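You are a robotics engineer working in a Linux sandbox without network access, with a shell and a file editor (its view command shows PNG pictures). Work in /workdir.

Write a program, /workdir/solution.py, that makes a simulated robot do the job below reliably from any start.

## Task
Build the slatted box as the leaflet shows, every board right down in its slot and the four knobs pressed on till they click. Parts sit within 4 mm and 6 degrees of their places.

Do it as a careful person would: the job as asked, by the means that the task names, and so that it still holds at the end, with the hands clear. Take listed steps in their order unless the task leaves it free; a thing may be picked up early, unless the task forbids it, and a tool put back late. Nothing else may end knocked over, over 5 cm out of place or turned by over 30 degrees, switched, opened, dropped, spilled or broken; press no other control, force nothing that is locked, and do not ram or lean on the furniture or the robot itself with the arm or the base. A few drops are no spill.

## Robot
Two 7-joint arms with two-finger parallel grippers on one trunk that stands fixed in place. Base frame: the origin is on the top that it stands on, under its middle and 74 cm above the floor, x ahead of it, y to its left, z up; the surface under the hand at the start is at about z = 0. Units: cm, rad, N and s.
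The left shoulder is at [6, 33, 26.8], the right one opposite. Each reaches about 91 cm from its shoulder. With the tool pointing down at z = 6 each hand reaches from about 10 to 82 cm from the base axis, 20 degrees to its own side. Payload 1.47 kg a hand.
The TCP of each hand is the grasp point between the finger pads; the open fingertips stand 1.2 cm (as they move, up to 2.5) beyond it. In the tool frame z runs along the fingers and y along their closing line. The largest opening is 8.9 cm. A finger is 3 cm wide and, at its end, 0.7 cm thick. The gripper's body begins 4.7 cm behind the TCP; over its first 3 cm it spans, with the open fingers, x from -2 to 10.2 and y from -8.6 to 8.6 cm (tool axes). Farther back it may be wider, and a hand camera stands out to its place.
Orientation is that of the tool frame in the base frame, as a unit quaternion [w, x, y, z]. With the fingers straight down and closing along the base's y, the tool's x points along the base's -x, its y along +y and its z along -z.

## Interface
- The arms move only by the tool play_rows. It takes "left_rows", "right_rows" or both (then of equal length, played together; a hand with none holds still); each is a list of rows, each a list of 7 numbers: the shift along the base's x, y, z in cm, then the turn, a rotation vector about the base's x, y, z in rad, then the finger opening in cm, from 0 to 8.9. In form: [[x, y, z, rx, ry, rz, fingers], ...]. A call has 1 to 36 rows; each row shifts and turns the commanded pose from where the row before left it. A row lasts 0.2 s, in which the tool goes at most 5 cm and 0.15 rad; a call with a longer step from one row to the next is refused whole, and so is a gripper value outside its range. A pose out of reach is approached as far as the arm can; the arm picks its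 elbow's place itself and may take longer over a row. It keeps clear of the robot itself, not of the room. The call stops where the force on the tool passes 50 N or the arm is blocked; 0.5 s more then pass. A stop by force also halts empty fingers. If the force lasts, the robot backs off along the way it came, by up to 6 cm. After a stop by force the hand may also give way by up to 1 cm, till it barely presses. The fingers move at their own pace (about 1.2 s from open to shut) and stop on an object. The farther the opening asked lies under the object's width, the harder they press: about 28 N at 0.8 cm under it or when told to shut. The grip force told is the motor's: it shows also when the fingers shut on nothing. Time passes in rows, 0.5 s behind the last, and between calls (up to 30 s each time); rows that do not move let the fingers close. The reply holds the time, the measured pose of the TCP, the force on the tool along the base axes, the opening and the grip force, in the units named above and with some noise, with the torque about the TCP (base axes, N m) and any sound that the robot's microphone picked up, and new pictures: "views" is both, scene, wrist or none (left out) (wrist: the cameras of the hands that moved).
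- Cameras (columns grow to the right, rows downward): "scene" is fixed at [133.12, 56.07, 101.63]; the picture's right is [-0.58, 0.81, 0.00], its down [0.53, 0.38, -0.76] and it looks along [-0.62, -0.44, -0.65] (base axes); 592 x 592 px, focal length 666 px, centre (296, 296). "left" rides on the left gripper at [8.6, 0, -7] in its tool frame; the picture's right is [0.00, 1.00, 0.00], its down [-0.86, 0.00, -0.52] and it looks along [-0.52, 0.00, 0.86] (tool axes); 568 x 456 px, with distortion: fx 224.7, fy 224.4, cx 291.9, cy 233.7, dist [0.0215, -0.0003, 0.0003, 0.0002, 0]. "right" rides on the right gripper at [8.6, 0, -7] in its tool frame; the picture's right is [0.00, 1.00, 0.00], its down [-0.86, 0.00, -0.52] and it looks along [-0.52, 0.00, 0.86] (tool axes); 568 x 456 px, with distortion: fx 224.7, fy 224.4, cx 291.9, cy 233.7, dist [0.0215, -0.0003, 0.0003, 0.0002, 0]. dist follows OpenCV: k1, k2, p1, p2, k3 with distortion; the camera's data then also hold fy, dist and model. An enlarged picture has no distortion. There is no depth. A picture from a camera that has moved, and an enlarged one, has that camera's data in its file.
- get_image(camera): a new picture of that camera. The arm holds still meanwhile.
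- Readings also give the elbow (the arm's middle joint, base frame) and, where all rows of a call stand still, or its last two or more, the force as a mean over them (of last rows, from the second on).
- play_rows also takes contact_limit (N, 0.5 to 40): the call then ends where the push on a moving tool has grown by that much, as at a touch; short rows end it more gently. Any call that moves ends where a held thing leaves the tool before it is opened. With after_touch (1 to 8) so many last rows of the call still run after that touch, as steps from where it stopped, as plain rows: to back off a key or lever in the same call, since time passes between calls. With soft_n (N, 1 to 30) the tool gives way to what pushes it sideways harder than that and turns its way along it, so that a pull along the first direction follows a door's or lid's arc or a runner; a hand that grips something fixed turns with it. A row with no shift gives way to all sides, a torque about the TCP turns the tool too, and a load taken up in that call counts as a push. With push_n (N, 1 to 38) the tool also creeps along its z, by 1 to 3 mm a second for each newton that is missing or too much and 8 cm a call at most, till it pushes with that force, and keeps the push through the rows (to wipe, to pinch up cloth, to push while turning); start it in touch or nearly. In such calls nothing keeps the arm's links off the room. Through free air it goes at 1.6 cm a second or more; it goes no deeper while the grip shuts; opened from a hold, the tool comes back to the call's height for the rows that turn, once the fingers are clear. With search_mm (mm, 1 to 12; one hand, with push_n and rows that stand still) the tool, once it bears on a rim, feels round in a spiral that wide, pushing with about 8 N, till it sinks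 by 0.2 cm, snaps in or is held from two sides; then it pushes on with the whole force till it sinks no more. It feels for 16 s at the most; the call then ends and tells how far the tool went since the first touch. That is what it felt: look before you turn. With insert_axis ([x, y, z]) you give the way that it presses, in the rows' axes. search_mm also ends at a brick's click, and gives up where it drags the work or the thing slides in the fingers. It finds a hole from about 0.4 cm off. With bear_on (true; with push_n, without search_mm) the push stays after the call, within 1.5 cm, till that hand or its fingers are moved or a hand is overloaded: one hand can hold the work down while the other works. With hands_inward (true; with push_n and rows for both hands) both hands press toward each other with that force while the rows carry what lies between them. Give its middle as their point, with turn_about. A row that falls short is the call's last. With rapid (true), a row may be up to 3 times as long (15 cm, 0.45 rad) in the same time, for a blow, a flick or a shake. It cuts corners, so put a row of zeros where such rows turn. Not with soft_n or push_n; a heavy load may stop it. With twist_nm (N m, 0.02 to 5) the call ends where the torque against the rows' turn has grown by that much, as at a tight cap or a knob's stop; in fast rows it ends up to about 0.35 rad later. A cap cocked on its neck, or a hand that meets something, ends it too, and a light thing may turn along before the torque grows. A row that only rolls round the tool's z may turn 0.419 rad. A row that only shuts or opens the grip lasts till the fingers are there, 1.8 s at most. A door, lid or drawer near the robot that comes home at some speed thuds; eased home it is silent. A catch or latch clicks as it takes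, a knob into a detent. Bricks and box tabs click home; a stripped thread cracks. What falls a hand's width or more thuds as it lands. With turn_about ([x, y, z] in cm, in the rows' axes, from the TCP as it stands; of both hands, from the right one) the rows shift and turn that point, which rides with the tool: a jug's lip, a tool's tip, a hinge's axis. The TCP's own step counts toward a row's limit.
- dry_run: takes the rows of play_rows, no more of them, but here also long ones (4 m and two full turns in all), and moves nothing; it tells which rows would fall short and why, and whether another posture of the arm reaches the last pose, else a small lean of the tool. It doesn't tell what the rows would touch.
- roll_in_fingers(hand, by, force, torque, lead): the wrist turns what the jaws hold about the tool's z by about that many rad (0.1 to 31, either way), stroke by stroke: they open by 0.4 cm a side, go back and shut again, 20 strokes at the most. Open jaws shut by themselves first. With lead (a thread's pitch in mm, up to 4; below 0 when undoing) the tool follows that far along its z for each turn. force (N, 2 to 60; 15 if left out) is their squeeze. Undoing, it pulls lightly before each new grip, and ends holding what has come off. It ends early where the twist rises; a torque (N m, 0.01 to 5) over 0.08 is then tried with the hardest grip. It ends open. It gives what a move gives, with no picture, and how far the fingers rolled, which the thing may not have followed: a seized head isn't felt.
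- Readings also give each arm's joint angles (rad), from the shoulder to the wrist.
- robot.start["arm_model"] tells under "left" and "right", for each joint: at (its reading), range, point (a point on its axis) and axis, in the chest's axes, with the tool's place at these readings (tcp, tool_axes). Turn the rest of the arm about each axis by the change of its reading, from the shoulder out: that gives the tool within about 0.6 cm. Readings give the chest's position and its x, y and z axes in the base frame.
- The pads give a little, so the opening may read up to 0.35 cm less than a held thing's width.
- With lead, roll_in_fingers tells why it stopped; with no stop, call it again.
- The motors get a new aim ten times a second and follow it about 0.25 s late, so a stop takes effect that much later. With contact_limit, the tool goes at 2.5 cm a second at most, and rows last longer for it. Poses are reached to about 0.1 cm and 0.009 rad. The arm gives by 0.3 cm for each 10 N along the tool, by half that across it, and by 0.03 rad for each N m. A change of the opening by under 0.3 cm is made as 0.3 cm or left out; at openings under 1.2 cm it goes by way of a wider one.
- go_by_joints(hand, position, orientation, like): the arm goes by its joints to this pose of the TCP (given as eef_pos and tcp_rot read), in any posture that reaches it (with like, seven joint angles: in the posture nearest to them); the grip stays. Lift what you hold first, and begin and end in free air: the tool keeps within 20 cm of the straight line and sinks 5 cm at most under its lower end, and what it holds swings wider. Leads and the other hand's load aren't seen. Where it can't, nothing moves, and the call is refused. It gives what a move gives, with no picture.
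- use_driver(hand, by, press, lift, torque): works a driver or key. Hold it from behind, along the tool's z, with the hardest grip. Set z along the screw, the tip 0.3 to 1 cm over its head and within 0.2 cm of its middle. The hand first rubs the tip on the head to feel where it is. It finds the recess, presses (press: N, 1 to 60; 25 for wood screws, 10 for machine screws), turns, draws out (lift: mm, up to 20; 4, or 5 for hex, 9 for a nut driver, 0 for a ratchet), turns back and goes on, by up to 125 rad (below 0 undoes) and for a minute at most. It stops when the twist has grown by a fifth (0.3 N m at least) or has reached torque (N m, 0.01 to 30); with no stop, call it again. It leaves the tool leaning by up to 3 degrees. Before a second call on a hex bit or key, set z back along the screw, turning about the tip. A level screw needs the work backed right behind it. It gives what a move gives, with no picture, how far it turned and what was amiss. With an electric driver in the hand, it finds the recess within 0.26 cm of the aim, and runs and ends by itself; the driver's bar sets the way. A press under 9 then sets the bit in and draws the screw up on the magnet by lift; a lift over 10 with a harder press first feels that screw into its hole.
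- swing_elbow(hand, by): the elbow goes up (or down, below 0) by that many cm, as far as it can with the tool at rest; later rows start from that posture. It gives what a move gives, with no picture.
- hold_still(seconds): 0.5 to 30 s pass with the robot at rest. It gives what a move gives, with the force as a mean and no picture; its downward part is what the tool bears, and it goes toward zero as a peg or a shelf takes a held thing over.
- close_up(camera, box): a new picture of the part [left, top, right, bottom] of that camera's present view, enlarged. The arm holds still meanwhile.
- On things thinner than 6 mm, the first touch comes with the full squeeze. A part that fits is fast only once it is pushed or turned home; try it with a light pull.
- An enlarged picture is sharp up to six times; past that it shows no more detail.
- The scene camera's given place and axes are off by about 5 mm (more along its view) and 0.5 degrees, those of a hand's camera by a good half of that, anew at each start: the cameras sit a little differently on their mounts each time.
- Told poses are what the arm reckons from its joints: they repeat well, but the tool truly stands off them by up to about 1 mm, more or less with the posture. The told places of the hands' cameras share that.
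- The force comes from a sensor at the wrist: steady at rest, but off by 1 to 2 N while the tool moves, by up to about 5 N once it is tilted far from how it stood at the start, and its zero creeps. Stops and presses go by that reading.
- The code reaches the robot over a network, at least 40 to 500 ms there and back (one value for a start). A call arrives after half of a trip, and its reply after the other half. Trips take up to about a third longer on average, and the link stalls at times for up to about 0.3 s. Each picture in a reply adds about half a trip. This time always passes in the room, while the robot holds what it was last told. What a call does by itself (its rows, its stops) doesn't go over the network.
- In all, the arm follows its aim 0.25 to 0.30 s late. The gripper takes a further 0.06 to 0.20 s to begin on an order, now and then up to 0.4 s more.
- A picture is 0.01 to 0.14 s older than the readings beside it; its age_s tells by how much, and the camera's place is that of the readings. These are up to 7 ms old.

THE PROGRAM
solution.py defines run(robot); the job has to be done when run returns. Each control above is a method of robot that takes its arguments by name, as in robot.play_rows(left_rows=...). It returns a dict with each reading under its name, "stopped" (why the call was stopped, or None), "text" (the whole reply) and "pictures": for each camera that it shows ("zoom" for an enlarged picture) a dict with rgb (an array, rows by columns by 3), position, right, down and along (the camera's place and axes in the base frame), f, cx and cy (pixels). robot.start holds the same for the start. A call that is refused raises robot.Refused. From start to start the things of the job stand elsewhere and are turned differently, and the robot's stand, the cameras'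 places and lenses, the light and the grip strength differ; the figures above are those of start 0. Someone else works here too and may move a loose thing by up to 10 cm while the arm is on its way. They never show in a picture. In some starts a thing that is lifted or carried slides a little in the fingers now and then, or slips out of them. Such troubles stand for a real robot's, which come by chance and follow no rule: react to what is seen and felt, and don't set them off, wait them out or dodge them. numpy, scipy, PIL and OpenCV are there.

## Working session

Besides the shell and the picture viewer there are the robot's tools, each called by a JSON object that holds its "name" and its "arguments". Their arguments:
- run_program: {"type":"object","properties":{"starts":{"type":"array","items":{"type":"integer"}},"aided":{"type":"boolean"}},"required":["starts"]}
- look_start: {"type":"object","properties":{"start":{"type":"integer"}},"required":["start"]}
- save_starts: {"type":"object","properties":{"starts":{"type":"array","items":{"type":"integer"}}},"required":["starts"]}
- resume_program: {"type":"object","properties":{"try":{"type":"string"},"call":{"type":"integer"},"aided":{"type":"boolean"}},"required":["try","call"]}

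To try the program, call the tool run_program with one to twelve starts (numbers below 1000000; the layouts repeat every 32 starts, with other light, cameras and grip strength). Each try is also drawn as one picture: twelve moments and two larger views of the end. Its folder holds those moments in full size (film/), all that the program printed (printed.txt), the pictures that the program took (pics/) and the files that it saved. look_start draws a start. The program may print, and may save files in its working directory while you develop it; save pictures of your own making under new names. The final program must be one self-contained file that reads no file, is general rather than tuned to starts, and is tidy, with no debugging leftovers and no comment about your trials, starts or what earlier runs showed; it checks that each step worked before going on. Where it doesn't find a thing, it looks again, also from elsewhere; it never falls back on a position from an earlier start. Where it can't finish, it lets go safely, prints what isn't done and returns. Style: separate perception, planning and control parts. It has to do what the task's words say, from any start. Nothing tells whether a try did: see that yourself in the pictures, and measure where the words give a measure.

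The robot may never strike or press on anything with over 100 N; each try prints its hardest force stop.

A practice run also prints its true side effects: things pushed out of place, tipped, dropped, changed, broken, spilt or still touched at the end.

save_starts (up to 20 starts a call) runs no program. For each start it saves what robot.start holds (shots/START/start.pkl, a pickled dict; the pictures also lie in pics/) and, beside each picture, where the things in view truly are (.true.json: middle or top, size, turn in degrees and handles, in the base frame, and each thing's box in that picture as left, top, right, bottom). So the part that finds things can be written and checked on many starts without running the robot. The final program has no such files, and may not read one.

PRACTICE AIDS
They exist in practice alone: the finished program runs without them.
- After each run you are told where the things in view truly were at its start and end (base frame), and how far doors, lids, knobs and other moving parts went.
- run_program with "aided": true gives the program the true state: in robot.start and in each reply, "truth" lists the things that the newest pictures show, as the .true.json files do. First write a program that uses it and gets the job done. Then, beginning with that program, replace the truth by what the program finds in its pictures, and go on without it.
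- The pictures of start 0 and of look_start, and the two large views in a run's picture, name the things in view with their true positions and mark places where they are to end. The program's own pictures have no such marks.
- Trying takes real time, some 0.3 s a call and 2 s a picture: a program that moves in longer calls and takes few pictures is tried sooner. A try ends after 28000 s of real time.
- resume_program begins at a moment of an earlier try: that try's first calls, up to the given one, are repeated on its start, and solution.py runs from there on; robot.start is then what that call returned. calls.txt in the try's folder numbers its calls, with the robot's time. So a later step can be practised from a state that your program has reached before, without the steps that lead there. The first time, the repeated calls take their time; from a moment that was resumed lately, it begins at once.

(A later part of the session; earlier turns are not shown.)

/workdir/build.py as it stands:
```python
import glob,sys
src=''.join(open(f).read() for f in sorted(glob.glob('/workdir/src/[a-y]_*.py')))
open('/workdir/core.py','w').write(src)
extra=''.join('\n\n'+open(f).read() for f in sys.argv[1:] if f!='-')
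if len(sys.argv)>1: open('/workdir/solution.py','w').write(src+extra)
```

```bash
cd /workdir && ls && wc -l src/*.py hook.py build.py && cat src/a_geometry.py src/b_kit.py
```

```text
build.py
colours.pkl
core.py
dv.py
geo.py
hook.py
leaflets.pkl
lib0.py
lib1.py
mont.py
pics
reach.py
runs
shots
solution.py
src
start0
stats.py
t1.py
t10.py
t11.py
t2.py
t3.py
t4.py
t5.py
t6.py
t7.py
t8.py
t9.py
tab.py
tplan.py
  146 src/a_geometry.py
  169 src/b_kit.py
  319 src/c_perception.py
  223 src/d_planning.py
   82 src/e_control.py
  239 src/f_job.py
   60 hook.py
    5 build.py
 1243 total
"""Builds the slatted box: posts, divider, end boards, green slats, cream slats, knobs.

Lengths are in cm, angles in degrees unless said otherwise; poses are 4x4 matrices in the base frame.
The parts of this file: geometry, the kit, perception, planning, control, the job.
"""
import itertools
from dataclasses import dataclass
from functools import cached_property, lru_cache

import cv2
import numpy as np
from scipy.ndimage import gaussian_filter1d
from scipy.spatial import ConvexHull
from scipy.spatial.distance import cdist
from scipy.spatial.transform import Rotation


# ======================================================================================================
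# Geometry
# ======================================================================================================

def wrap(angle):
    return (angle + 180.0) % 360.0 - 180.0


def frame(position=(0, 0, 0), yaw=0.0, pitch=0.0, roll=0.0):
    pose = np.eye(4)
    pose[:3, :3] = Rotation.from_euler("ZYX", [yaw, pitch, roll], degrees=True).as_matrix()
    pose[:3, 3] = position
    return pose


def small_motion(step):
    """The pose of a shift step[:3] and a turn step[3:] (a rotation vector, rad)."""
    pose = np.eye(4)
    pose[:3, :3] = Rotation.from_rotvec(step[3:]).as_matrix()
    pose[:3, 3] = step[:3]
    return pose


def inverse(pose):
    return np.linalg.inv(pose)


def apply(pose, points):
    return np.asarray(points, float) @ pose[:3, :3].T + pose[:3, 3]


def shifted(pose, shift):
    moved = pose.copy()
    moved[:3, 3] += shift
    return moved


def at_height(pose, z):
    return shifted(pose, (0, 0, z - pose[2, 3]))


def yaw_of(pose):
    return np.degrees(np.arctan2(pose[1, 0], pose[0, 0]))


def lean_of(pose):
    return np.degrees(np.arccos(np.clip(pose[2, 2], -1, 1)))


def turn_between(first, second):
    """The rotation vector (base axes, rad) that turns the first pose into the second."""
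    return Rotation.from_matrix(second[:3, :3] @ first[:3, :3].T).as_rotvec()


def tool_pose(position, heading, tilt=0.0):
    """The tool pointing down with its camera toward `heading`, the fingers tilted that way by `tilt`."""
    return frame(position, heading, -tilt, 180.0)


def heading_of(tool):
    return np.degrees(np.arctan2(tool[0, 1], -tool[1, 1]))


def tilt_of(tool):
    return np.degrees(np.arctan2(tool[2, 0], -tool[2, 2]))


class Solid:
    """A convex body of one colour; its skin is a set of points spread over it."""

    def __init__(self, corners, colour):
        hull = ConvexHull(np.asarray(corners, float))
        self.corners = hull.points[hull.vertices]
        self.planes = np.unique(np.round(hull.equations, 6), axis=0)
        self.colour = colour
        self.centre = (self.corners.min(0) + self.corners.max(0)) / 2
        self.radius = np.linalg.norm(self.corners - self.centre, axis=1).max()
        ribs = {tuple(sorted(pair)) for face in hull.simplices for pair in itertools.combinations(face, 2)}
        skin = np.vstack([np.linspace(a, b, 2 + int(np.linalg.norm(b - a) / 0.6))
                          for a, b in hull.points[sorted(ribs)]])
        self.skin = skin[np.unique(np.round(skin / 0.4), axis=0, return_index=True)[1]]

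    def distance(self, points):
        """How far points lie outside the nearest face; below zero inside."""
        return (points @ self.planes[:, :3].T + self.planes[:, 3]).max(1)

    def entry(self, origin, rays):
        """How far unit rays go from the origin till they meet the body; infinite where they miss it."""
        depth = np.full(len(rays), np.inf)
        offset = self.centre - origin
        near = np.flatnonzero(offset @ offset - np.maximum(rays @ offset, 0) ** 2 <= self.radius ** 2)
        if len(near):
            slope = rays[near] @ self.planes[:, :3].T
            slope[np.abs(slope) < 1e-9] = 1e-9
            reach = -(self.planes[:, :3] @ origin + self.planes[:, 3]) / slope
            enter = np.where(slope < 0, reach, -np.inf).max(1)
            leave = np.where(slope > 0, reach, np.inf).min(1)
            depth[near] = np.where((enter < leave) & (enter > 0), enter, np.inf)
        return depth


def block(xs, ys, zs, colour, top_bevel=0.0):
    corners = [(x, y, z) for x in xs for y in ys for z in (zs[0], zs[1] - top_bevel)]
    corners += [(x, y, zs[1]) for x in (xs[0] + top_bevel, xs[1] - top_bevel)
                for y in (ys[0] + top_bevel, ys[1] - top_bevel)]
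    return Solid(corners, colour)


def turned(profile, colour, sides=24):
    """A body of revolution about z from (radius, z) pairs."""
    angles = np.linspace(0, 2 * np.pi, sides, endpoint=False)
    return Solid([(r * np.cos(a), r * np.sin(a), z) for r, z in profile for a in angles], colour)


def plank(outline, colour, thickness=0.7, bevel=0.15):
    """A board in the xz plane with bevelled edges, from its convex outline (counter-clockwise)."""
    outline = np.asarray(outline, float)
    along = np.roll(outline, -1, 0) - outline
    inward = np.column_stack([-along[:, 1], along[:, 0]]) / np.linalg.norm(along, axis=1)[:, None]
    before = np.roll(inward, 1, 0)
    face = outline + bevel * (inward + before) / (1 + (inward * before).sum(1))[:, None]
    return Solid([(x, side * y, z) for ring, y in ((outline, thickness / 2 - bevel), (face, thickness / 2))
                  for x, z in ring for side in (-1, 1)], colour)


def clipped_rectangle(xs, zs, cut):
    (x0, x1), (z0, z1) = xs, zs
    return [(x0 + cut, z0), (x1 - cut, z0), (x1, z0 + cut), (x1, z1 - cut),
            (x1 - cut, z1), (x0 + cut, z1), (x0, z1 - cut), (x0, z0 + cut)]


# ======================================================================================================
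# The kit: shapes of the parts (origin under the middle, x along them) and their places in the box
# ======================================================================================================

FLOOR_TOP = 1.8
MORTISE_X, MORTISE_Y = 10.7, 6.2
GROOVE_OFFSET = 0.28          # the grooves lie this far outward of the middle of a post
POST_TENON, POST_TOP, PIN_TOP = 1.2, 10.6, 11.5
POST_LENGTH = POST_TOP - POST_TENON
DIVIDER_TENON = 1.2
BOARD_HEIGHT, SLAT_HEIGHT = 9.2, 4.6
KNOB_RADIUS, KNOB_HEIGHT = 1.45, 2.3
CORNERS = ((-1, -1, 0), (1, -1, 90), (1, 1, 180), (-1, 1, 270))   # with the yaw that faces the grooves in


def post_shape(grooved):
    sections = [((-1.3, 1.3), (-1.3, 1.3))]
    if grooved:
        sections = [((-1.3, 0.6), (-1.3, 0.6)), ((-1.3, 1.3), (-1.3, -0.7)), ((-1.3, -0.7), (-1.3, 1.3)),
                    ((0.15, 1.3), (0.15, 1.3))]
    return [block(xs, ys, (POST_TENON, POST_TOP), "teal", 0.06) for xs, ys in sections] + [
        turned([(0.4, POST_TOP), (0.4, PIN_TOP - 0.12), (0.3, PIN_TOP)], "wood"),
        block((-0.69, 0.69), (-0.69, 0.69), (0, POST_TENON), "tenon")]


def divider_shape():
    arc = [(4.7 + 1.2 * np.cos(a), 8.0 + 1.2 * np.sin(a)) for a in np.linspace(0, np.pi / 2, 6)]
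    outline = [(-5.9, DIVIDER_TENON), (5.9, DIVIDER_TENON)] + arc + [(-x, z) for x, z in arc[::-1]]
    return [plank(outline, "mint"), block((-2.97, 2.97), (-0.33, 0.33), (0, DIVIDER_TENON), "mint")]


def slat_shape(colour):
    ears = [plank(clipped_rectangle(xs, (0, SLAT_HEIGHT), 0.38), colour) for xs in ((-10, -8.45), (8.45, 10))]
    return ears + [plank([(-9.5, 0.3), (9.5, 0.3), (9.5, 4.3), (-9.5, 4.3)], colour)]


def knob_shape():
    dome = [(KNOB_RADIUS * np.cos(a), 1.15 + 1.15 * np.sin(a)) for a in np.linspace(0, 1.45, 7)]
    return [turned([(KNOB_RADIUS, 0)] + dome, "pink")]


def leaflet_shape():
    """The sheet on its stand (origin in the middle of its foot, x out of it) and the larger prints on it."""
    slope = np.radians(60)

    def on_sheet(outline, colour, layer=0.0):
        return Solid([(layer + lift - up * np.cos(slope), across, up * np.sin(slope))
                      for across, up in outline for lift in (0.05, 0.1)], colour)

    def dot(across, up, radius):
        angles = np.linspace(0, 2 * np.pi, 10, endpoint=False)
        return on_sheet(zip(across + radius * np.cos(angles), up + radius * np.sin(angles)), "pink", 0.1)

    stand = Solid([(x, y, z) for x, z in ((0, 0), (-15.3, 26.6), (-16.5, 26), (-19, 0)) for y in (-21.3, 21.3)], "plain")
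    return [stand,
            on_sheet([(8.05, 1.0), (19.0, 1.0), (19.0, 8.05), (8.05, 8.05)], "wood"),
            on_sheet([(-15.9, 25.1), (-8.8, 22.3), (-11.5, 18.9), (-18.6, 22.0)], "wood"),
            dot(-8.0, 8.65, 0.8), dot(-1.9, 8.4, 0.45), dot(-3.75, 6.3, 0.45), dot(3.5, 6.3, 0.45),
            *(dot(across, up, 0.6) for across in (8.85, 18.15) for up in (1.85, 7.2))]


SHAPES = {
    "floor": [block((-12.5, 12.5), (-8, 8), (0, FLOOR_TOP), "wood")],
    "post": post_shape(grooved=True),
    "divider": divider_shape(),
    "end board": [plank(clipped_rectangle((-5.5, 5.5), (0, BOARD_HEIGHT), 0.4), "sage")],
    "green slat": slat_shape("sage"),
    "cream slat": slat_shape("cream"),
    "knob": knob_shape(),
    "post holder": [block((-5.2, 5.2), (-5.2, 5.2), (0, 2.2), "wood")],
    "board holder": [block((-5, 5), (-6, 6), (0, 2.4), "wood")],
    "slat holder": [block((-6, 6), (-8, 8), (0, 2.4), "wood")],
    "leaflet": leaflet_shape(),
}

PLAIN_POST = post_shape(grooved=False)    # stands for a post whose grooves haven't been seen yet

# The holes of the floor board: middle and half sizes.
FLOOR_HOLES = [((sx * MORTISE_X, sy * MORTISE_Y), (0.735, 0.735)) for sx, sy, _ in CORNERS]
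FLOOR_HOLES += [((0, 0), (0.39, 3.03))]


# How the parts come: each holder with what stands in it.
HOLDERS = {
    "post holder": [("post", (x, y, 1.0)) for x in (-3.1, 3.1) for y in (-3.1, 3.1)],
    "board holder": [("end board", (0, -4.3, 0.8)), ("divider", (0, 0, 0.8)), ("end board", (0, 4.3, 0.8))],
    "slat holder": [("cream slat", (0, 6.3, 0.5)), ("green slat", (0, 2.1, 0.5)),
                    ("cream slat", (0, -2.1, 0.5)), ("green slat", (0, -6.3, 0.5))],
}

# The leaflet's steps in their order: the kind of part, how deep it goes in, its places on the floor board.
STEPS = [
    ("post", POST_TENON,
     [frame((sx * MORTISE_X, sy * MORTISE_Y, FLOOR_TOP - POST_TENON), yaw) for sx, sy, yaw in CORNERS]),
    ("divider", DIVIDER_TENON, [frame((0, 0, FLOOR_TOP - DIVIDER_TENON), 90)]),
    ("end board", POST_LENGTH, [frame((s * (MORTISE_X + GROOVE_OFFSET), 0, FLOOR_TOP), 90) for s in (-1, 1)]),
    ("green slat", POST_LENGTH, [frame((0, s * (MORTISE_Y + GROOVE_OFFSET), FLOOR_TOP)) for s in (-1, 1)]),
    ("cream slat", POST_LENGTH - SLAT_HEIGHT,
     [frame((0, s * (MORTISE_Y + GROOVE_OFFSET), FLOOR_TOP + SLAT_HEIGHT)) for s in (-1, 1)]),
    ("knob", PIN_TOP - POST_TOP,
     [frame((sx * MORTISE_X, sy * MORTISE_Y, FLOOR_TOP + POST_LENGTH)) for sx, sy, _ in CORNERS]),
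]

# The turns about its upright axis that leave a part as it was.
SYMMETRY = {"post": (0,), "divider": (0, 180), "end board": (0, 180), "green slat": (0, 180),
            "cream slat": (0, 180), "knob": tuple(range(0, 360, 15))}


class Thing:
    """Something on the table or in a hand, and where it is believed to be."""

    def __init__(self, kind, pose, solids=None, support=None):
        self.kind = kind
        self.pose = pose
        self.solids = solids or SHAPES[kind]
        self.support = support    # the holder or floor board that it stands in
        self.seat = None          # where it has been put

    @property
    def position(self):
        return self.pose[:3, 3]

    def skin(self):
        return apply(self.pose, np.vstack([solid.skin for solid in self.solids]))

    def distance(self, points):
        local = apply(inverse(self.pose), points)
        return np.min([solid.distance(local) for solid in self.solids], axis=0)


@dataclass(eq=False)
class Seat:
    """A place for a part: in the frame of a support, or without one on the table."""
    kind: str
    place: np.ndarray
    support: Thing | None
    depth: float              # how deep the part goes in
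    turns: tuple              # the turns with which it may go there

    @property
    def pose(self):
        return self.place if self.support is None else self.support.pose @ self.place


def fingertip_reach(opening):
    """How far the fingertips stand beyond the TCP; the fingers swing on 5.5 cm links."""
    return np.sqrt(5.5 ** 2 - (opening / 2 - 0.89) ** 2) - 3.0


@lru_cache(None)
def hand_shape(opening):
    """The gripper with its camera and wrist, in the tool frame."""
    tip, inner = fingertip_reach(opening), opening / 2
    solids = [Solid([(x * depth, y * width, z) for depth, width, z in ((2.1, 5.0, -4.7), (3.8, 5.6, -14))
                     for x in (-1, 1) for y in (-1, 1)], "hand"),
              turned([(4.5, -14), (6.0, -20), (6.0, -32)], "hand", sides=10),
              block((-7, -3), (-2.5, 2.5), (-16, -10), "hand")]
    for side in (-1, 1):
        solids += [block((-1.62, 1.62), sorted((side * inner, side * (inner + 0.72))), (tip - 4.6, tip), "hand"),
                   block((-1.1, 1.1), sorted((side * inner, side * (inner + 1.42))), (tip - 4.6, tip - 1.25), "hand"),
                   Solid([(x, side * y, z) for x in (-1.75, 1.75)
                          for y, z in ((inner, tip - 4), (inner + 1.9, tip - 4), (inner + 4.4, tip - 6.2),
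                                       (max(inner + 4.4, 6.8), -6.5), (5, -9), (1, -7), (inner, tip - 6))], "hand")]
    return solids


CAMERA_HOUSING = block((6.9, 10.7), (-1.8, 1.8), (-12, -6.0), "hand")
```

```bash
cd /workdir && cat src/c_perception.py
```

```text
# ======================================================================================================
# Perception: shapes are found by their colours, then laid onto the edges in the pictures
# ======================================================================================================

# The hue of each paint as (log R/G, log B/G), with the table taken as white.
HUES = {"plain": (0.0, 0.0), "wood": (0.21, -0.32), "teal": (-0.22, -0.05), "sage": (-0.20, -0.18),
        "mint": (-0.41, -0.27), "cream": (0.06, -0.15), "pink": (0.43, 0.11)}
PAINTS = set(HUES) - {"plain"}
EDGE_STEP = 4.0               # pixels between the points at which an outline is checked

# How far a pose may be off, as three shifts (cm) and three turns (rad) in its own axes.
ON_TABLE = (2.0, 2.0, 0.08, 0.003, 0.003, 0.2)
ON_MOUNT = (0.3, 0.3, 0.3, 0.006, 0.006, 0.006)
IN_SLOT = (0.25, 0.08, 0.05, 0.015, 0.004, 0.015)
IN_HAND = (0.2, 0.04, 0.4, 0.004, 0.02, 0.004)
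FIXED = (1e-6,) * 6


class Camera:
    """What has been learnt about a camera: how it truly sits on its mount, and its colour cast."""

    def __init__(self):
        self.mount = np.eye(4)
        self.cast = None


class View:
    """An undistorted picture and where it was taken from; `blockers` stand in front of the lens."""

    def __init__(self, camera, picture, blockers=()):
        self.camera, self.blockers = camera, list(blockers)
        self.rgb = picture["rgb"].astype(np.float32)
        self.focal = picture["f"]
        self.centre = np.array([picture["cx"], picture["cy"]]) - 0.5
        self.told = np.eye(4)
        self.told[:3] = np.column_stack([picture[key] for key in ("right", "down", "along", "position")])

    @property
    def pose(self):
        return self.told @ self.camera.mount

    def project(self, points):
        """The pixels and the depths of points."""
        local = apply(inverse(self.pose), points)
        return self.centre + self.focal * local[..., :2] / np.maximum(local[..., 2:], 0.1), local[..., 2]

    def rays(self, pixels):
        rays = np.column_stack([(pixels - self.centre) / self.focal, np.ones(len(pixels))]) @ self.pose[:3, :3].T
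        return rays / np.linalg.norm(rays, axis=1)[:, None]

    def contains(self, pixels, margin=4):
        return ((pixels > margin) & (pixels < np.array(self.rgb.shape[1::-1]) - margin)).all(-1)

    def trace(self, pixels, scene):
        """For each pixel the distance, the thing and the colour that ought to show there."""
        rays = self.rays(pixels)
        distance = np.full(len(rays), np.inf)
        owner, colour = np.full(len(rays), None), np.full(len(rays), "plain", object)
        for thing in [*scene, *self.blockers]:
            into = inverse(thing.pose)
            origin, local_rays = apply(into, self.pose[:3, 3]), rays @ into[:3, :3].T
            for solid in thing.solids:
                entry = solid.entry(origin, local_rays)
                nearer = entry < distance
                distance[nearer], owner[nearer], colour[nearer] = entry[nearer], thing, solid.colour
        return distance, owner, colour

    def mask_without(self, things):
        """Zero where these things show, one elsewhere."""
        mask = np.ones(self.rgb.shape[:2], np.float32)
        for thing in things:
            for solid in thing.solids:
                pixels, depth = self.project(apply(thing.pose, solid.skin))
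                if (depth > 1).sum() > 2:
                    cv2.fillConvexPoly(mask, cv2.convexHull(pixels[depth > 1].astype(np.int32)), 0)
        return cv2.erode(mask, np.ones((5, 5)))

    @cached_property
    def hue(self):
        level = np.log(cv2.GaussianBlur(self.rgb, (0, 0), 0.9) + 4)
        hue = level[..., [0, 2]] - level[..., [1]]
        if self.camera.cast is None:
            table = self.project(np.mgrid[40:70, -45:45, 0:1].reshape(3, -1).T)[0]
            table = table[self.contains(table)][None]
            brightness = sample(level[..., 1], table)[0]
            self.camera.cast = np.median(sample(hue, table)[0][brightness > np.percentile(brightness, 30)], axis=0)
        return hue - self.camera.cast

    @cached_property
    def likeness(self):
        """For each paint, how likely each pixel is to show it."""
        odds = {paint: (1 + (hue_gap(self.hue, paint) / 0.11) ** 2) ** -4 for paint in HUES}
        total = sum(odds.values()) + 1e-4
        return {paint: (value / total).astype(np.float32) for paint, value in odds.items()}


def hue_gap(hues, paint):
    """How far hues lie from a paint's, which deepens in the shade."""
    pure = np.array(HUES[paint], np.float32)
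    shade = np.clip(hues @ pure / (pure @ pure + 1e-9), 0.85, 1.5)
    return np.linalg.norm(hues - shade[..., None] * pure, axis=-1)


def sample(image, pixels):
    return cv2.remap(np.ascontiguousarray(image), pixels.astype(np.float32), None, cv2.INTER_LINEAR,
                     borderMode=cv2.BORDER_REPLICATE)


def walk_round(view, ring):
    """Points at even steps of pixels round a closed line, and its outward normals in the picture."""
    pixels, depth = view.project(ring)
    sides = np.roll(pixels, -1, 0) - pixels
    lengths = np.linalg.norm(sides, axis=1) + 1e-9
    ends = np.cumsum(lengths)
    stations = np.arange(EDGE_STEP / 2, ends[-1], EDGE_STEP)
    side = np.searchsorted(ends, stations)
    share = 1 - (ends[side] - stations) / lengths[side]
    after = (side + 1) % len(ring)
    share = share * depth[side] / (share * depth[side] + (1 - share) * depth[after])
    points = ring[side] + share[:, None] * (ring[after] - ring[side])
    sense = np.sign(cv2.contourArea(pixels.astype(np.float32), oriented=True))
    return points, sense * np.column_stack([sides[side, 1], -sides[side, 0]]) / lengths[side, None]


@dataclass
class Edge:
    """A stretch of a thing's outline in a view."""
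    points: np.ndarray
    normals: np.ndarray       # outward, in the picture
    paint: str                # within it, or "hole"
    backdrop: np.ndarray      # the hues beyond it


def outline(view, thing, scene):
    """The edges of a thing that ought to show in a view."""
    loops = []
    for solid in thing.solids:
        corners = apply(thing.pose, solid.corners)
        pixels, depth = view.project(corners)
        if solid.colour in PAINTS and depth.min() > 1:
            loops.append((corners[cv2.convexHull(pixels.astype(np.float32), returnPoints=False)[:, 0]], solid.colour))
    if thing.kind == "floor" and loops:
        square = np.array([(-1, -1), (1, -1), (1, 1), (-1, 1)])
        loops += [(apply(thing.pose, np.column_stack([middle + square * half, [FLOOR_TOP] * 4])), "hole")
                  for middle, half in FLOOR_HOLES]
    for ring, paint in loops:
        points, normals = walk_round(view, ring)
        inside = view.contains(view.project(points)[0], margin=6)
        points, normals = points[inside], normals[inside]
        if len(points):
            pixels = view.project(points)[0]
            traced = view.trace(np.vstack([pixels - 1.5 * normals, pixels + 3 * normals]), scene)
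            (_, beyond), (owner, neighbour), (within, without) = (np.split(values, 2) for values in traced)
            if paint == "hole":
                shows = (owner == thing) & (neighbour == thing)
            else:
                shows = (owner == thing) & (within == paint) & (without != paint)
                shows &= beyond > np.linalg.norm(points - view.pose[:3, 3], axis=1) - 1.0
            if shows.any():
                backdrop = np.array([HUES.get(colour, HUES["plain"]) for colour in without[shows]])
                yield Edge(points[shows], normals[shows], paint, backdrop)


def find_edge(view, edge, reach):
    """Where, within `reach` along the normals, the paint really ends: the pixels, and whether it does."""
    pixels, depth = view.project(edge.points)
    span = np.clip(reach * view.focal / depth, 2.5, 60)[:, None]
    steps = np.arange(-int(span.max()) - 6, int(span.max()) + 7)
    lines = pixels[:, None] + steps[None, :, None] * edge.normals[:, None]
    profile = sample(view.rgb, lines)
    slope = gaussian_filter1d(profile, 0.9, axis=1, order=1)
    contrast = np.linalg.norm(slope, axis=2) / (gaussian_filter1d(profile.mean(2), 2.0, axis=1) + 40)
    if edge.paint == "hole":
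        wooden = 1 - hue_gap(sample(view.hue, lines), "wood") / 0.3
        ending = np.roll(wooden, -3, axis=1) * (slope.sum(2) > 0)
    else:
        gap = hue_gap(sample(view.hue, lines), edge.paint) / (hue_gap(edge.backdrop, edge.paint)[:, None] + 0.02)
        match = gaussian_filter1d(np.maximum(1 - gap, 0), 0.8, axis=1)
        ending = np.roll(match, 3, axis=1) - np.roll(match, -3, axis=1)
    peaks = (contrast >= np.roll(contrast, 1, axis=1)) & (contrast >= np.roll(contrast, -1, axis=1))
    usable = peaks & (np.abs(steps) <= span) & (ending > 0.25) & (contrast > 0.025) & view.contains(lines)
    merit = np.where(usable, ending * np.sqrt(contrast) / (1 + (steps / span) ** 2), 0)
    rows, best = np.arange(len(pixels)), np.clip(merit.argmax(1), 1, len(steps) - 2)
    before, at, after = (contrast[rows, best + k] for k in (-1, 0, 1))
    exact = steps[best] + np.clip(0.5 * (before - after) / np.minimum(before - 2 * at + after, -1e-9), -0.5, 0.5)
    return pixels + exact[:, None] * edge.normals, merit.max(1) > 0


def fit(views, things, scene, spread, reach=1.0, pivot=None, calibrate=False):
    """Moves things as one body, about the pivot or the first of them, till their outlines meet the edges.

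    With `calibrate` the views' camera is moved on its mount as well.
    """
    start = (things[0].pose if pivot is None else pivot).copy()
    relative = [inverse(start) @ thing.pose for thing in things]
    camera = views[0].camera
    mount, body, state = camera.mount, start, np.zeros(12)
    stiffness = np.r_[spread, ON_MOUNT if calibrate else FIXED] ** -2.0
    for span in np.geomspace(reach, 0.12, 3 + int(3 * reach)):
        matches = []
        for view, thing in itertools.product(views, things):
            for edge in outline(view, thing, scene):
                targets, found = find_edge(view, edge, span)
                matches.append((view, apply(inverse(body), edge.points[found]), edge.normals[found], targets[found]))
        for _ in range(4):
            curvature, gradient = np.diag(stiffness), stiffness * state
            for view, points, normals, targets in matches:
                into_view = inverse(view.pose) @ body
                local = apply(into_view, points)
                pixel = local[:, 2] / view.focal
                miss = (normals * (view.centre + local[:, :2] / pixel[:, None] - targets)).sum(1) * pixel
                pull = np.column_stack([normals, -(normals * local[:, :2]).sum(1) / local[:, 2]])
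                own_pull = pull @ into_view[:3, :3]
                slopes = np.hstack([own_pull, np.cross(points, own_pull), -pull, -np.cross(local, pull)])
                weights = 2 * pixel / (0.025 ** 2 + (0.3 * pixel) ** 2) / (1 + (miss / (span / 3 + pixel / 2)) ** 2) ** 2
                curvature = curvature + slopes.T @ (weights[:, None] * slopes)
                gradient = gradient + slopes.T @ (weights * miss)
            state = state - np.linalg.solve(curvature, gradient)
            body = start @ small_motion(state[:6])
            if calibrate:
                camera.mount = mount @ small_motion(state[6:])
        for thing, place in zip(things, relative):
            thing.pose = body @ place


def outline_met(views, things, scene):
    """How many cm of the things' outlines ought to show in the views, and how many of them do."""
    due = met = 0.0
    for view, thing in itertools.product(views, things):
        for edge in outline(view, thing, scene):
            lengths = EDGE_STEP * view.project(edge.points)[1] / view.focal
            due, met = due + lengths.sum(), met + lengths[find_edge(view, edge, 0.12)[1]].sum()
    return due, met


def agreement(views, things, scene):
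    """The share of the things' outlines that the views bear out; zero if too little of them shows."""
    due, met = outline_met(views, things, scene)
    return met / due if due > 2.0 else 0.0


def likely_poses(views, things, others, count):
    """The poses on the table of the first thing at which the things, as one body, best match their colours.

    Colours that the others account for are left out.
    """
    cell, margin = 0.5, 60
    grid = np.mgrid[15:85:cell, -70:70:cell].transpose(1, 2, 0)
    marks = [(point, solid.colour) for thing in things for solid in thing.solids if solid.colour in PAINTS
             for point in apply(inverse(things[0].pose) @ thing.pose,
                                solid.skin + 0.35 * np.tanh(solid.centre - solid.skin))]
    marks = [marks[i] for i in np.random.default_rng(0).permutation(len(marks))[:200]]
    masks = [view.mask_without([*others, *view.blockers]) for view in views]

    @lru_cache(None)
    def layer(height, paint):
        total, seen = 0.06, 0.3
        for view, mask in zip(views, masks):
            pixels, depth = view.project(np.dstack([grid, np.full(grid.shape[:2], height)]))
            shows = view.contains(pixels) * (depth > 1) * sample(mask, pixels)
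            painted = 0.7 * view.likeness[paint] + 0.3 * (1 - view.likeness["plain"])
            total, seen = total + shows * sample(painted, pixels), seen + shows
        return np.pad((total / seen).astype(np.float32), margin)

    yaws = [0] if things[0].kind == "knob" else range(0, 360, 5)
    scores = np.zeros((len(yaws), *grid.shape[:2]), np.float32)
    for score, yaw in zip(scores, yaws):
        for (x, y, z), (_, colour) in zip(apply(frame(yaw=yaw), [point for point, _ in marks]), marks):
            i, j = margin + round(x / cell), margin + round(y / cell)
            score += layer(round(2 * z) / 2, colour)[i:i + grid.shape[0], j:j + grid.shape[1]]
    poses = []
    for _ in range(count):
        k, i, j = np.unravel_index(scores.argmax(), scores.shape)
        poses.append(frame([*grid[i, j], 0], yaws[k]))
        like = np.abs(wrap(np.array(yaws) - yaws[k])) < 25
        scores[like, max(i - 5, 0):i + 6, max(j - 5, 0):j + 6] = 0
    return poses


def carry_along(things, pose):
    """Moves things as one body so that the first comes to the pose."""
    motion = pose @ inverse(things[0].pose)
    for thing in things:
        thing.pose = motion @ thing.pose


def locate(views, things, others, count=4):
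    """Looks for things that stand together anywhere on the table: (agreement, pose of the first), best first."""
    before, scene, results = things[0].pose, [*things, *others], []
    for pose in likely_poses(views, things, others, count):
        carry_along(things, pose)
        fit(views, things, scene, ON_TABLE, reach=1.5)
        due, met = outline_met(views, things, scene)
        results.append((2 * met - due, met / max(due, 5.0), things[0].pose))
    carry_along(things, before)
    return [result[1:] for result in sorted(results, key=lambda result: -result[0])]


def groove_turn(view, post, scene):
    """By how much a post has to be turned for its grooves to be where they show; None if that isn't plain."""
    def shade(xs, ys):
        spots = apply(post.pose, [(x, y, POST_TOP) for x in xs for y in ys])
        pixels = view.project(spots)[0]
        shows = view.contains(pixels) & (view.trace(pixels, [t for t in scene if t is not post])[0]
                                         > np.linalg.norm(spots - view.pose[:3, 3], axis=1))
        return np.log(sample(view.rgb, pixels[None])[0] + 4) if shows.all() else None

    deep, across = np.linspace(0.8, 1.15, 3), np.linspace(-0.55, 0.0, 4)
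    corners = shade((-1.1, -0.95, 0.95, 1.1), (-1.1, -0.95, 0.95, 1.1))
    merits = {}
    for turn, (sx, sy) in {0: (1, 1), 90: (-1, 1), 180: (-1, -1), -90: (1, -1)}.items():
        grooves = [shade(sx * deep, sy * across), shade(sx * across, sy * deep)]
        if corners is None or any(groove is None for groove in grooves):
            return None
        merits[turn] = min(np.median(np.linalg.norm(groove - np.median(corners, axis=0), axis=1)) for groove in grooves)
    best, second = sorted(merits, key=merits.get, reverse=True)[:2]
    return best if merits[best] > 1.5 * merits[second] + 0.05 else None
```

```bash
cd /workdir && cat src/d_planning.py src/e_control.py
```

```text
# ======================================================================================================
# Planning: which hand takes which part to which seat, with what grasp and along what way
# ======================================================================================================

SIDES = ("left", "right")
SHOULDERS = {"left": np.array([6, 33, 26.8]), "right": np.array([6, -33, 26.8])}
UPPER_ARM, FOREARM, LINK_RADIUS = 29.8, 35.1, 5.0
STRETCH_RANGE = (13.0, 62.0)  # of the wrist from the shoulder
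TWIST_LIMIT = 140.0           # of the hand against the arm
CARRY_HEIGHT = 15.0           # of a carried part's foot: clear of the box and the holders
TILTS = {0: 0.0, 10: 0.6, 20: 1.6, 30: 3.5, 38: 7.0, -10: 1.5, -20: 3.0, -30: 5.0}    # and what they cost
STOPOVER_COST = 7.0
OPENINGS = {"post": 4.2, "divider": 2.6, "end board": 2.6, "green slat": 2.4, "cream slat": 2.4, "knob": 4.4}
WIDTHS = {"post": 2.6, "divider": 0.7, "end board": 0.7, "green slat": 0.7, "cream slat": 0.7, "knob": 2.9}


def bearing(side, position):
    return np.degrees(np.arctan2(*(np.asarray(position) - SHOULDERS[side])[[1, 0]]))


def twist(side, tool):
    return wrap(heading_of(tool) - bearing(side, tool[:3, 3]))


def wrist_of(side, tool):
    behind = tool[:3, 3] - 24.7 * tool[:3, 2]
    inward = SHOULDERS[side] - behind
    inward = inward - (inward @ tool[:3, 2]) * tool[:3, 2]
    return behind + 7.6 * inward / np.linalg.norm(inward)


def strain(side, tool):
    """How awkward a pose of the tool is for an arm; infinite out of its reach."""
    stretch = np.linalg.norm(wrist_of(side, tool) - SHOULDERS[side])
    turn = abs(twist(side, tool))
    if not STRETCH_RANGE[0] <= stretch <= STRETCH_RANGE[1] or turn > TWIST_LIMIT:
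        return np.inf
    return (turn / 100) ** 2 + (max(stretch - 55, 0) / 5) ** 2


def links_of(side, tool):
    """Points along the upper arm and the forearm, with the elbow up."""
    shoulder, wrist = SHOULDERS[side], wrist_of(side, tool)
    stretch = np.linalg.norm(wrist - shoulder)
    along = (wrist - shoulder) / stretch
    up = np.array([0, 0, 1]) - along[2] * along
    out = (stretch ** 2 + UPPER_ARM ** 2 - FOREARM ** 2) / (2 * stretch)
    elbow = shoulder + out * along + np.sqrt(max(UPPER_ARM ** 2 - out ** 2, 0)) * up / np.linalg.norm(up)
    return np.vstack([np.linspace(shoulder, elbow, 12), np.linspace(elbow, wrist, 12)])


def gap_between(moving, obstacles):
    """The least gap between a thing and obstacles, as far as it is under 3 cm."""
    gap, skin = 3.0, moving.skin()
    for obstacle in obstacles:
        other = obstacle.skin()
        low, high = np.maximum(skin.min(0), other.min(0)) - gap, np.minimum(skin.max(0), other.max(0)) + gap
        for points, body in ((skin, obstacle), (other, moving)):
            near = ((points > low) & (points < high)).all(1)
            if near.any():
                gap = min(gap, body.distance(points[near]).min())
    return gap


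def is_clear(side, tool, opening, obstacles, load=None):
    """Whether the arm, the hand and its load (a part and its pose in the tool) touch nothing."""
    bodies = [Thing("hand", tool, [*hand_shape(opening), CAMERA_HOUSING])]
    if load:
        bodies.append(Thing(load[0].kind, tool @ load[1]))
    stands = [thing for thing in obstacles if thing.kind == "leaflet"]
    return (all(cdist(stand.skin(), links_of(side, tool)).min() > LINK_RADIUS for stand in stands)
            and all(gap_between(body, stands) > 0.8 for body in bodies)
            and all(gap_between(body, [thing for thing in obstacles if thing not in stands]) > 0.25 for body in bodies))


def grasps(kind):
    """The ways to hold a kind of part: (cost, the tool's pose in the part's frame)."""
    for tilt, cost in TILTS.items():
        lowest = 2.5 * np.cos(np.radians(tilt)) + 1.6 * abs(np.sin(np.radians(tilt)))   # the fingers below the TCP
        if kind == "post":
            for heading in (0, 90, 180, 270):
                yield cost, tool_pose((0, 0, 9.4), heading, tilt)
                yield cost + 0.5, tool_pose((0, 0, 10.2), heading, tilt)
        elif kind == "knob":
            yield cost, tool_pose((0, 0, lowest + 0.2), 0, tilt)
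        elif kind in ("divider", "end board"):
            yield cost, tool_pose((0, 0, 8.2), 0, tilt)
        else:
            for offset, extra in ((3.2, 0.0), (4.2, 0.4), (5.2, 1.0), (6.2, 2.0), (-3.2, 4.0)):
                yield cost + extra, tool_pose((offset, 0, lowest + 2.25), 0, tilt)
                yield cost + extra + 0.5, tool_pose((offset, 0, lowest + 2.6), 0, tilt)


def hover_over(pose, grasp, support):
    """The tool's pose with a part at carrying height over this pose.

    The way up is plumb out of a support, and along the tool from the bare table.
    """
    tool = pose @ grasp
    way = tool[:3, 2] / tool[2, 2] if support is None else np.array([0, 0, 1.0])
    return shifted(tool, way * (CARRY_HEIGHT - pose[2, 3]))


def best_turn(side, kind, grasp, pose, support, turns, obstacles):
    """The best of the turns of a part at this pose for the hand to come down on it: (cost, turn)."""
    ways = {turn: (pose @ frame(yaw=turn) @ grasp, hover_over(pose @ frame(yaw=turn), grasp, support)) for turn in turns}
    for cost, turn in sorted((max(strain(side, tool) for tool in way), turn) for turn, way in ways.items()):
        if cost < np.inf and all(is_clear(side, tool, OPENINGS[kind], obstacles) for tool in np.linspace(*ways[turn], 5)):
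            return cost, turn
    return np.inf, 0


@dataclass
class Transfer:
    """One hand's taking of a part to a seat; the part is first turned as its symmetry allows."""
    cost: float
    side: str
    part: Thing
    seat: Seat
    grasp: np.ndarray
    pick_turn: float


def best_transfer(things, parts, seat, sides=SIDES):
    """The easiest way to bring one of the parts to the seat with one hand; None if there is none."""
    best = None
    for side, (cost, grasp) in itertools.product(sides, sorted(grasps(seat.kind), key=lambda way: way[0])):
        limit = best.cost if best else np.inf
        if cost < limit:
            others = [thing for thing in things if thing not in parts]
            cost += best_turn(side, seat.kind, grasp, seat.pose, seat.support, seat.turns, others)[0]
        for part in parts if cost < limit else ():
            others = [thing for thing in things if thing is not part]
            extra, turn = best_turn(side, part.kind, grasp, part.pose, part.support, SYMMETRY[part.kind], others)
            if cost + extra < limit:
                best, limit = Transfer(cost + extra, side, part, seat, grasp, turn), cost + extra
    return best


def stopovers(things, seat, free_seats):
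    """Where a part bound for this seat may be put down for the other hand to take it on."""
    if seat.kind == "knob":
        spots = [frame((x, y, 0)) for x in (44, 52, 60) for y in range(-24, 25, 6)]
        return [Seat("knob", spot, None, 0.0, SYMMETRY["knob"]) for spot in spots
                if gap_between(Thing("knob", spot), things) >= 3.0]
    turns = (0, 90, 180, 270) if seat.kind == "post" else seat.turns
    return [Seat(other.kind, other.place, other.support, other.depth, turns) for other in free_seats if other is not seat]


def plan_for_seat(things, parts, seat, free_seats):
    """The first transfer on the way to filling the seat, and the cost of the whole way."""
    direct = best_transfer(things, parts, seat)
    best = (direct.cost if direct else np.inf, direct)
    if best[0] < STOPOVER_COST:
        return best
    for stop, (first_side, second_side) in itertools.product(stopovers(things, seat, free_seats), (SIDES, SIDES[::-1])):
        waiting = Thing(seat.kind, stop.pose)
        second = best_transfer([*things, waiting], [waiting], seat, [second_side])
        first = second and best_transfer(things, parts, stop, [first_side])
        if first and STOPOVER_COST + first.cost + second.cost < best[0]:
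            best = (STOPOVER_COST + first.cost + second.cost, first)
    return best


def next_transfer(things, parts, free_seats):
    """What to do next with the parts of one kind: the hardest seat comes first, while others can be stopovers."""
    def is_open(seat):
        return all(np.linalg.norm(part.position - seat.pose[:3, 3]) > 1 for part in parts)

    open_seats = [seat for seat in free_seats if is_open(seat)]
    plans = [plan_for_seat(things, parts, seat, open_seats) for seat in open_seats]
    plans = [plan for plan in plans if plan[1]]
    return max(plans, key=lambda plan: plan[0])[1] if plans else None


def sweep(side, start, goal, stride=3.5):
    """Poses from the start to the goal, eased at both ends; the hand turns the way its joint allows."""
    ends = np.array([[*tool[:3, 3], bearing(side, tool[:3, 3]) + twist(side, tool), tilt_of(tool)]
                     for tool in (start, goal)])
    change = ends[1] - ends[0]
    strides = max(np.linalg.norm(change[:3]) / stride, np.linalg.norm(change[3:]) / 7.5)
    speeds = np.array([min(k + 1, int(strides) + 3 - k, 2) for k in range(int(strides) + 3)], float)
    between = ends[0] + np.cumsum(speeds)[:-1, None] / speeds.sum() * change
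    return [tool_pose(row[:3], row[3], row[4]) for row in between] + [goal]


def route(side, start, goal, opening, obstacles, load=None):
    """Poses between two poses at carrying height or above: straight, else round the leaflet's stand or over it."""
    def ahead(tool):
        return shifted(tool, (max(50 - tool[0, 3], 0), 0, 0))

    stands = [thing for thing in obstacles if thing.kind == "leaflet"]
    for detour in ([], [ahead(goal)], [ahead(start)], [ahead(start), ahead(goal)],
                   [at_height(start, 40), at_height(goal, 40)]):
        stations = [start, *detour, goal]
        poses = [pose for leg in zip(stations, stations[1:]) for pose in sweep(side, *leg)]
        if all(is_clear(side, pose, opening, stands, load) for pose in poses[1:-1]):
            break
    return poses


def viewpoint(side, target, turn, height):
    """A pose of the tool in reach, turned so against the arm, from which its camera looks at the target."""
    tilt = 15.0
    heading = bearing(side, target) + turn
    offset = 6.5 - (height + 9 - target[2]) * np.tan(np.radians(31 - tilt))
    tool = shifted(tool_pose((*target[:2], height), heading, tilt), apply(frame(yaw=heading), (-offset, 0, 0)))
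    while np.linalg.norm(wrist_of(side, tool) - SHOULDERS[side]) > STRETCH_RANGE[1] - 2:
        tool = shifted(tool, apply(frame(yaw=bearing(side, tool[:3, 3])), (-1, 0, 0)))
    return tool


def own_side(side, x, y, z, heading=0.0, tilt=0.0):
    """A pose given for the left hand, mirrored for the right."""
    sign = 1 if side == "left" else -1
    return tool_pose((x, sign * y, z), sign * heading, tilt)


RESTS = {side: own_side(side, 36, 50, 32) for side in SIDES}
LOOKOUTS = [{side: own_side(side, *pose) for side in SIDES}
            for pose in ((54, 27, 36, 0, 5), (42, 44, 38, 0, 5), (62, 14, 33, 0, 15), (52, 30, 36, 90, 0))]


# ======================================================================================================
# Control
# ======================================================================================================

ROWS_PER_CALL = 36


class Arm:
    """One arm with its hand and camera: the last readings, and the moves that it makes."""

    def __init__(self, robot, side):
        self.robot, self.side = robot, side
        self.camera = Camera()
        self.asked_opening = 8.9
        self.load = None          # the part in the fingers and its pose in the tool frame
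        self.take_in(robot.start)

    def take_in(self, reply):
        w, x, y, z = reply[f"{self.side}_tcp_rot"]
        self.tool = frame(reply[f"{self.side}_eef_pos"])
        self.tool[:3, :3] = Rotation.from_quat([x, y, z, w]).as_matrix()
        self.opening = reply[f"{self.side}_opening"]
        self.report = reply["text"]
        if self.load:
            self.load[0].pose = self.tool @ self.load[1]

    def hand(self):
        return Thing("hand", self.tool, hand_shape(round(self.opening, 1)))

    def play(self, poses, **options):
        """Takes the tool through the poses; tells why it stopped, if it did."""
        rows = [[*(after - before)[:3, 3], *turn_between(before, after), self.asked_opening]
                for before, after in zip([self.tool, *poses], poses)]
        for first in range(0, len(rows), ROWS_PER_CALL):
            batch = np.round(rows[first:first + ROWS_PER_CALL], 5).tolist()
            reply = self.robot.play_rows(**{f"{self.side}_rows": batch}, **options)
            self.take_in(reply)
            if reply["stopped"]:
                return reply["stopped"]
        return None

    def glide(self, goal, stride=2.0):
        return self.play(sweep(self.side, self.tool, goal, stride))

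    def feel_to(self, goal, limit, stride=0.5):
        """Goes straight to the goal unless the push on the tool grows by the limit."""
        count = int(np.linalg.norm(goal[:3, 3] - self.tool[:3, 3]) / stride) + 1
        return self.play([shifted(goal, (self.tool - goal)[:3, 3] * (1 - k / count)) for k in range(1, count + 1)],
                         contact_limit=limit)

    def settle(self, goal, points=((0, 0, 0),), tolerance=0.05):
        """Takes out what is left of the error, sideways, of these points of the tool frame."""
        for _ in range(5):
            if np.linalg.norm((apply(goal, points) - apply(self.tool, points))[:, :2], axis=1).max() <= tolerance:
                break
            self.play([goal])

    def grip(self, opening):
        self.asked_opening = opening
        self.play([self.tool])

    def holds(self, kind):
        return abs(self.opening - WIDTHS[kind]) < 0.3

    def look(self, things=()):
        """A picture, enlarged as far as it still takes in these things."""
        plain = self.robot.start["pictures"][self.side]
        size = np.array(plain["rgb"].shape[1::-1])
        low, high = np.zeros(2), size
        if things:
            mounting = inverse(Arm(self.robot, self.side).tool) @ View(self.camera, plain).told
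            local = apply(inverse(self.tool @ mounting), np.vstack([thing.skin() for thing in things]))
            local[:, 2] = np.maximum(local[:, 2], 1)
            pixels = np.vstack([(local[:, :2] + margin) / local[:, 2:] for margin in (-1.0, 1.0)])
            pixels = np.clip(plain["f"] * pixels + (plain["cx"], plain["cy"]), 0, size)
            half = size / 2 * max(np.max(np.ptp(pixels, axis=0) / size), 1 / 5)
            middle = np.clip((pixels.min(0) + pixels.max(0)) / 2, half, size - half)
            low, high = middle - half, middle + half
        reply = self.robot.close_up(camera=self.side, box=[int(round(value)) for value in (*low, *high)])
        return View(self.camera, reply["pictures"]["zoom"], [self.hand()])
```

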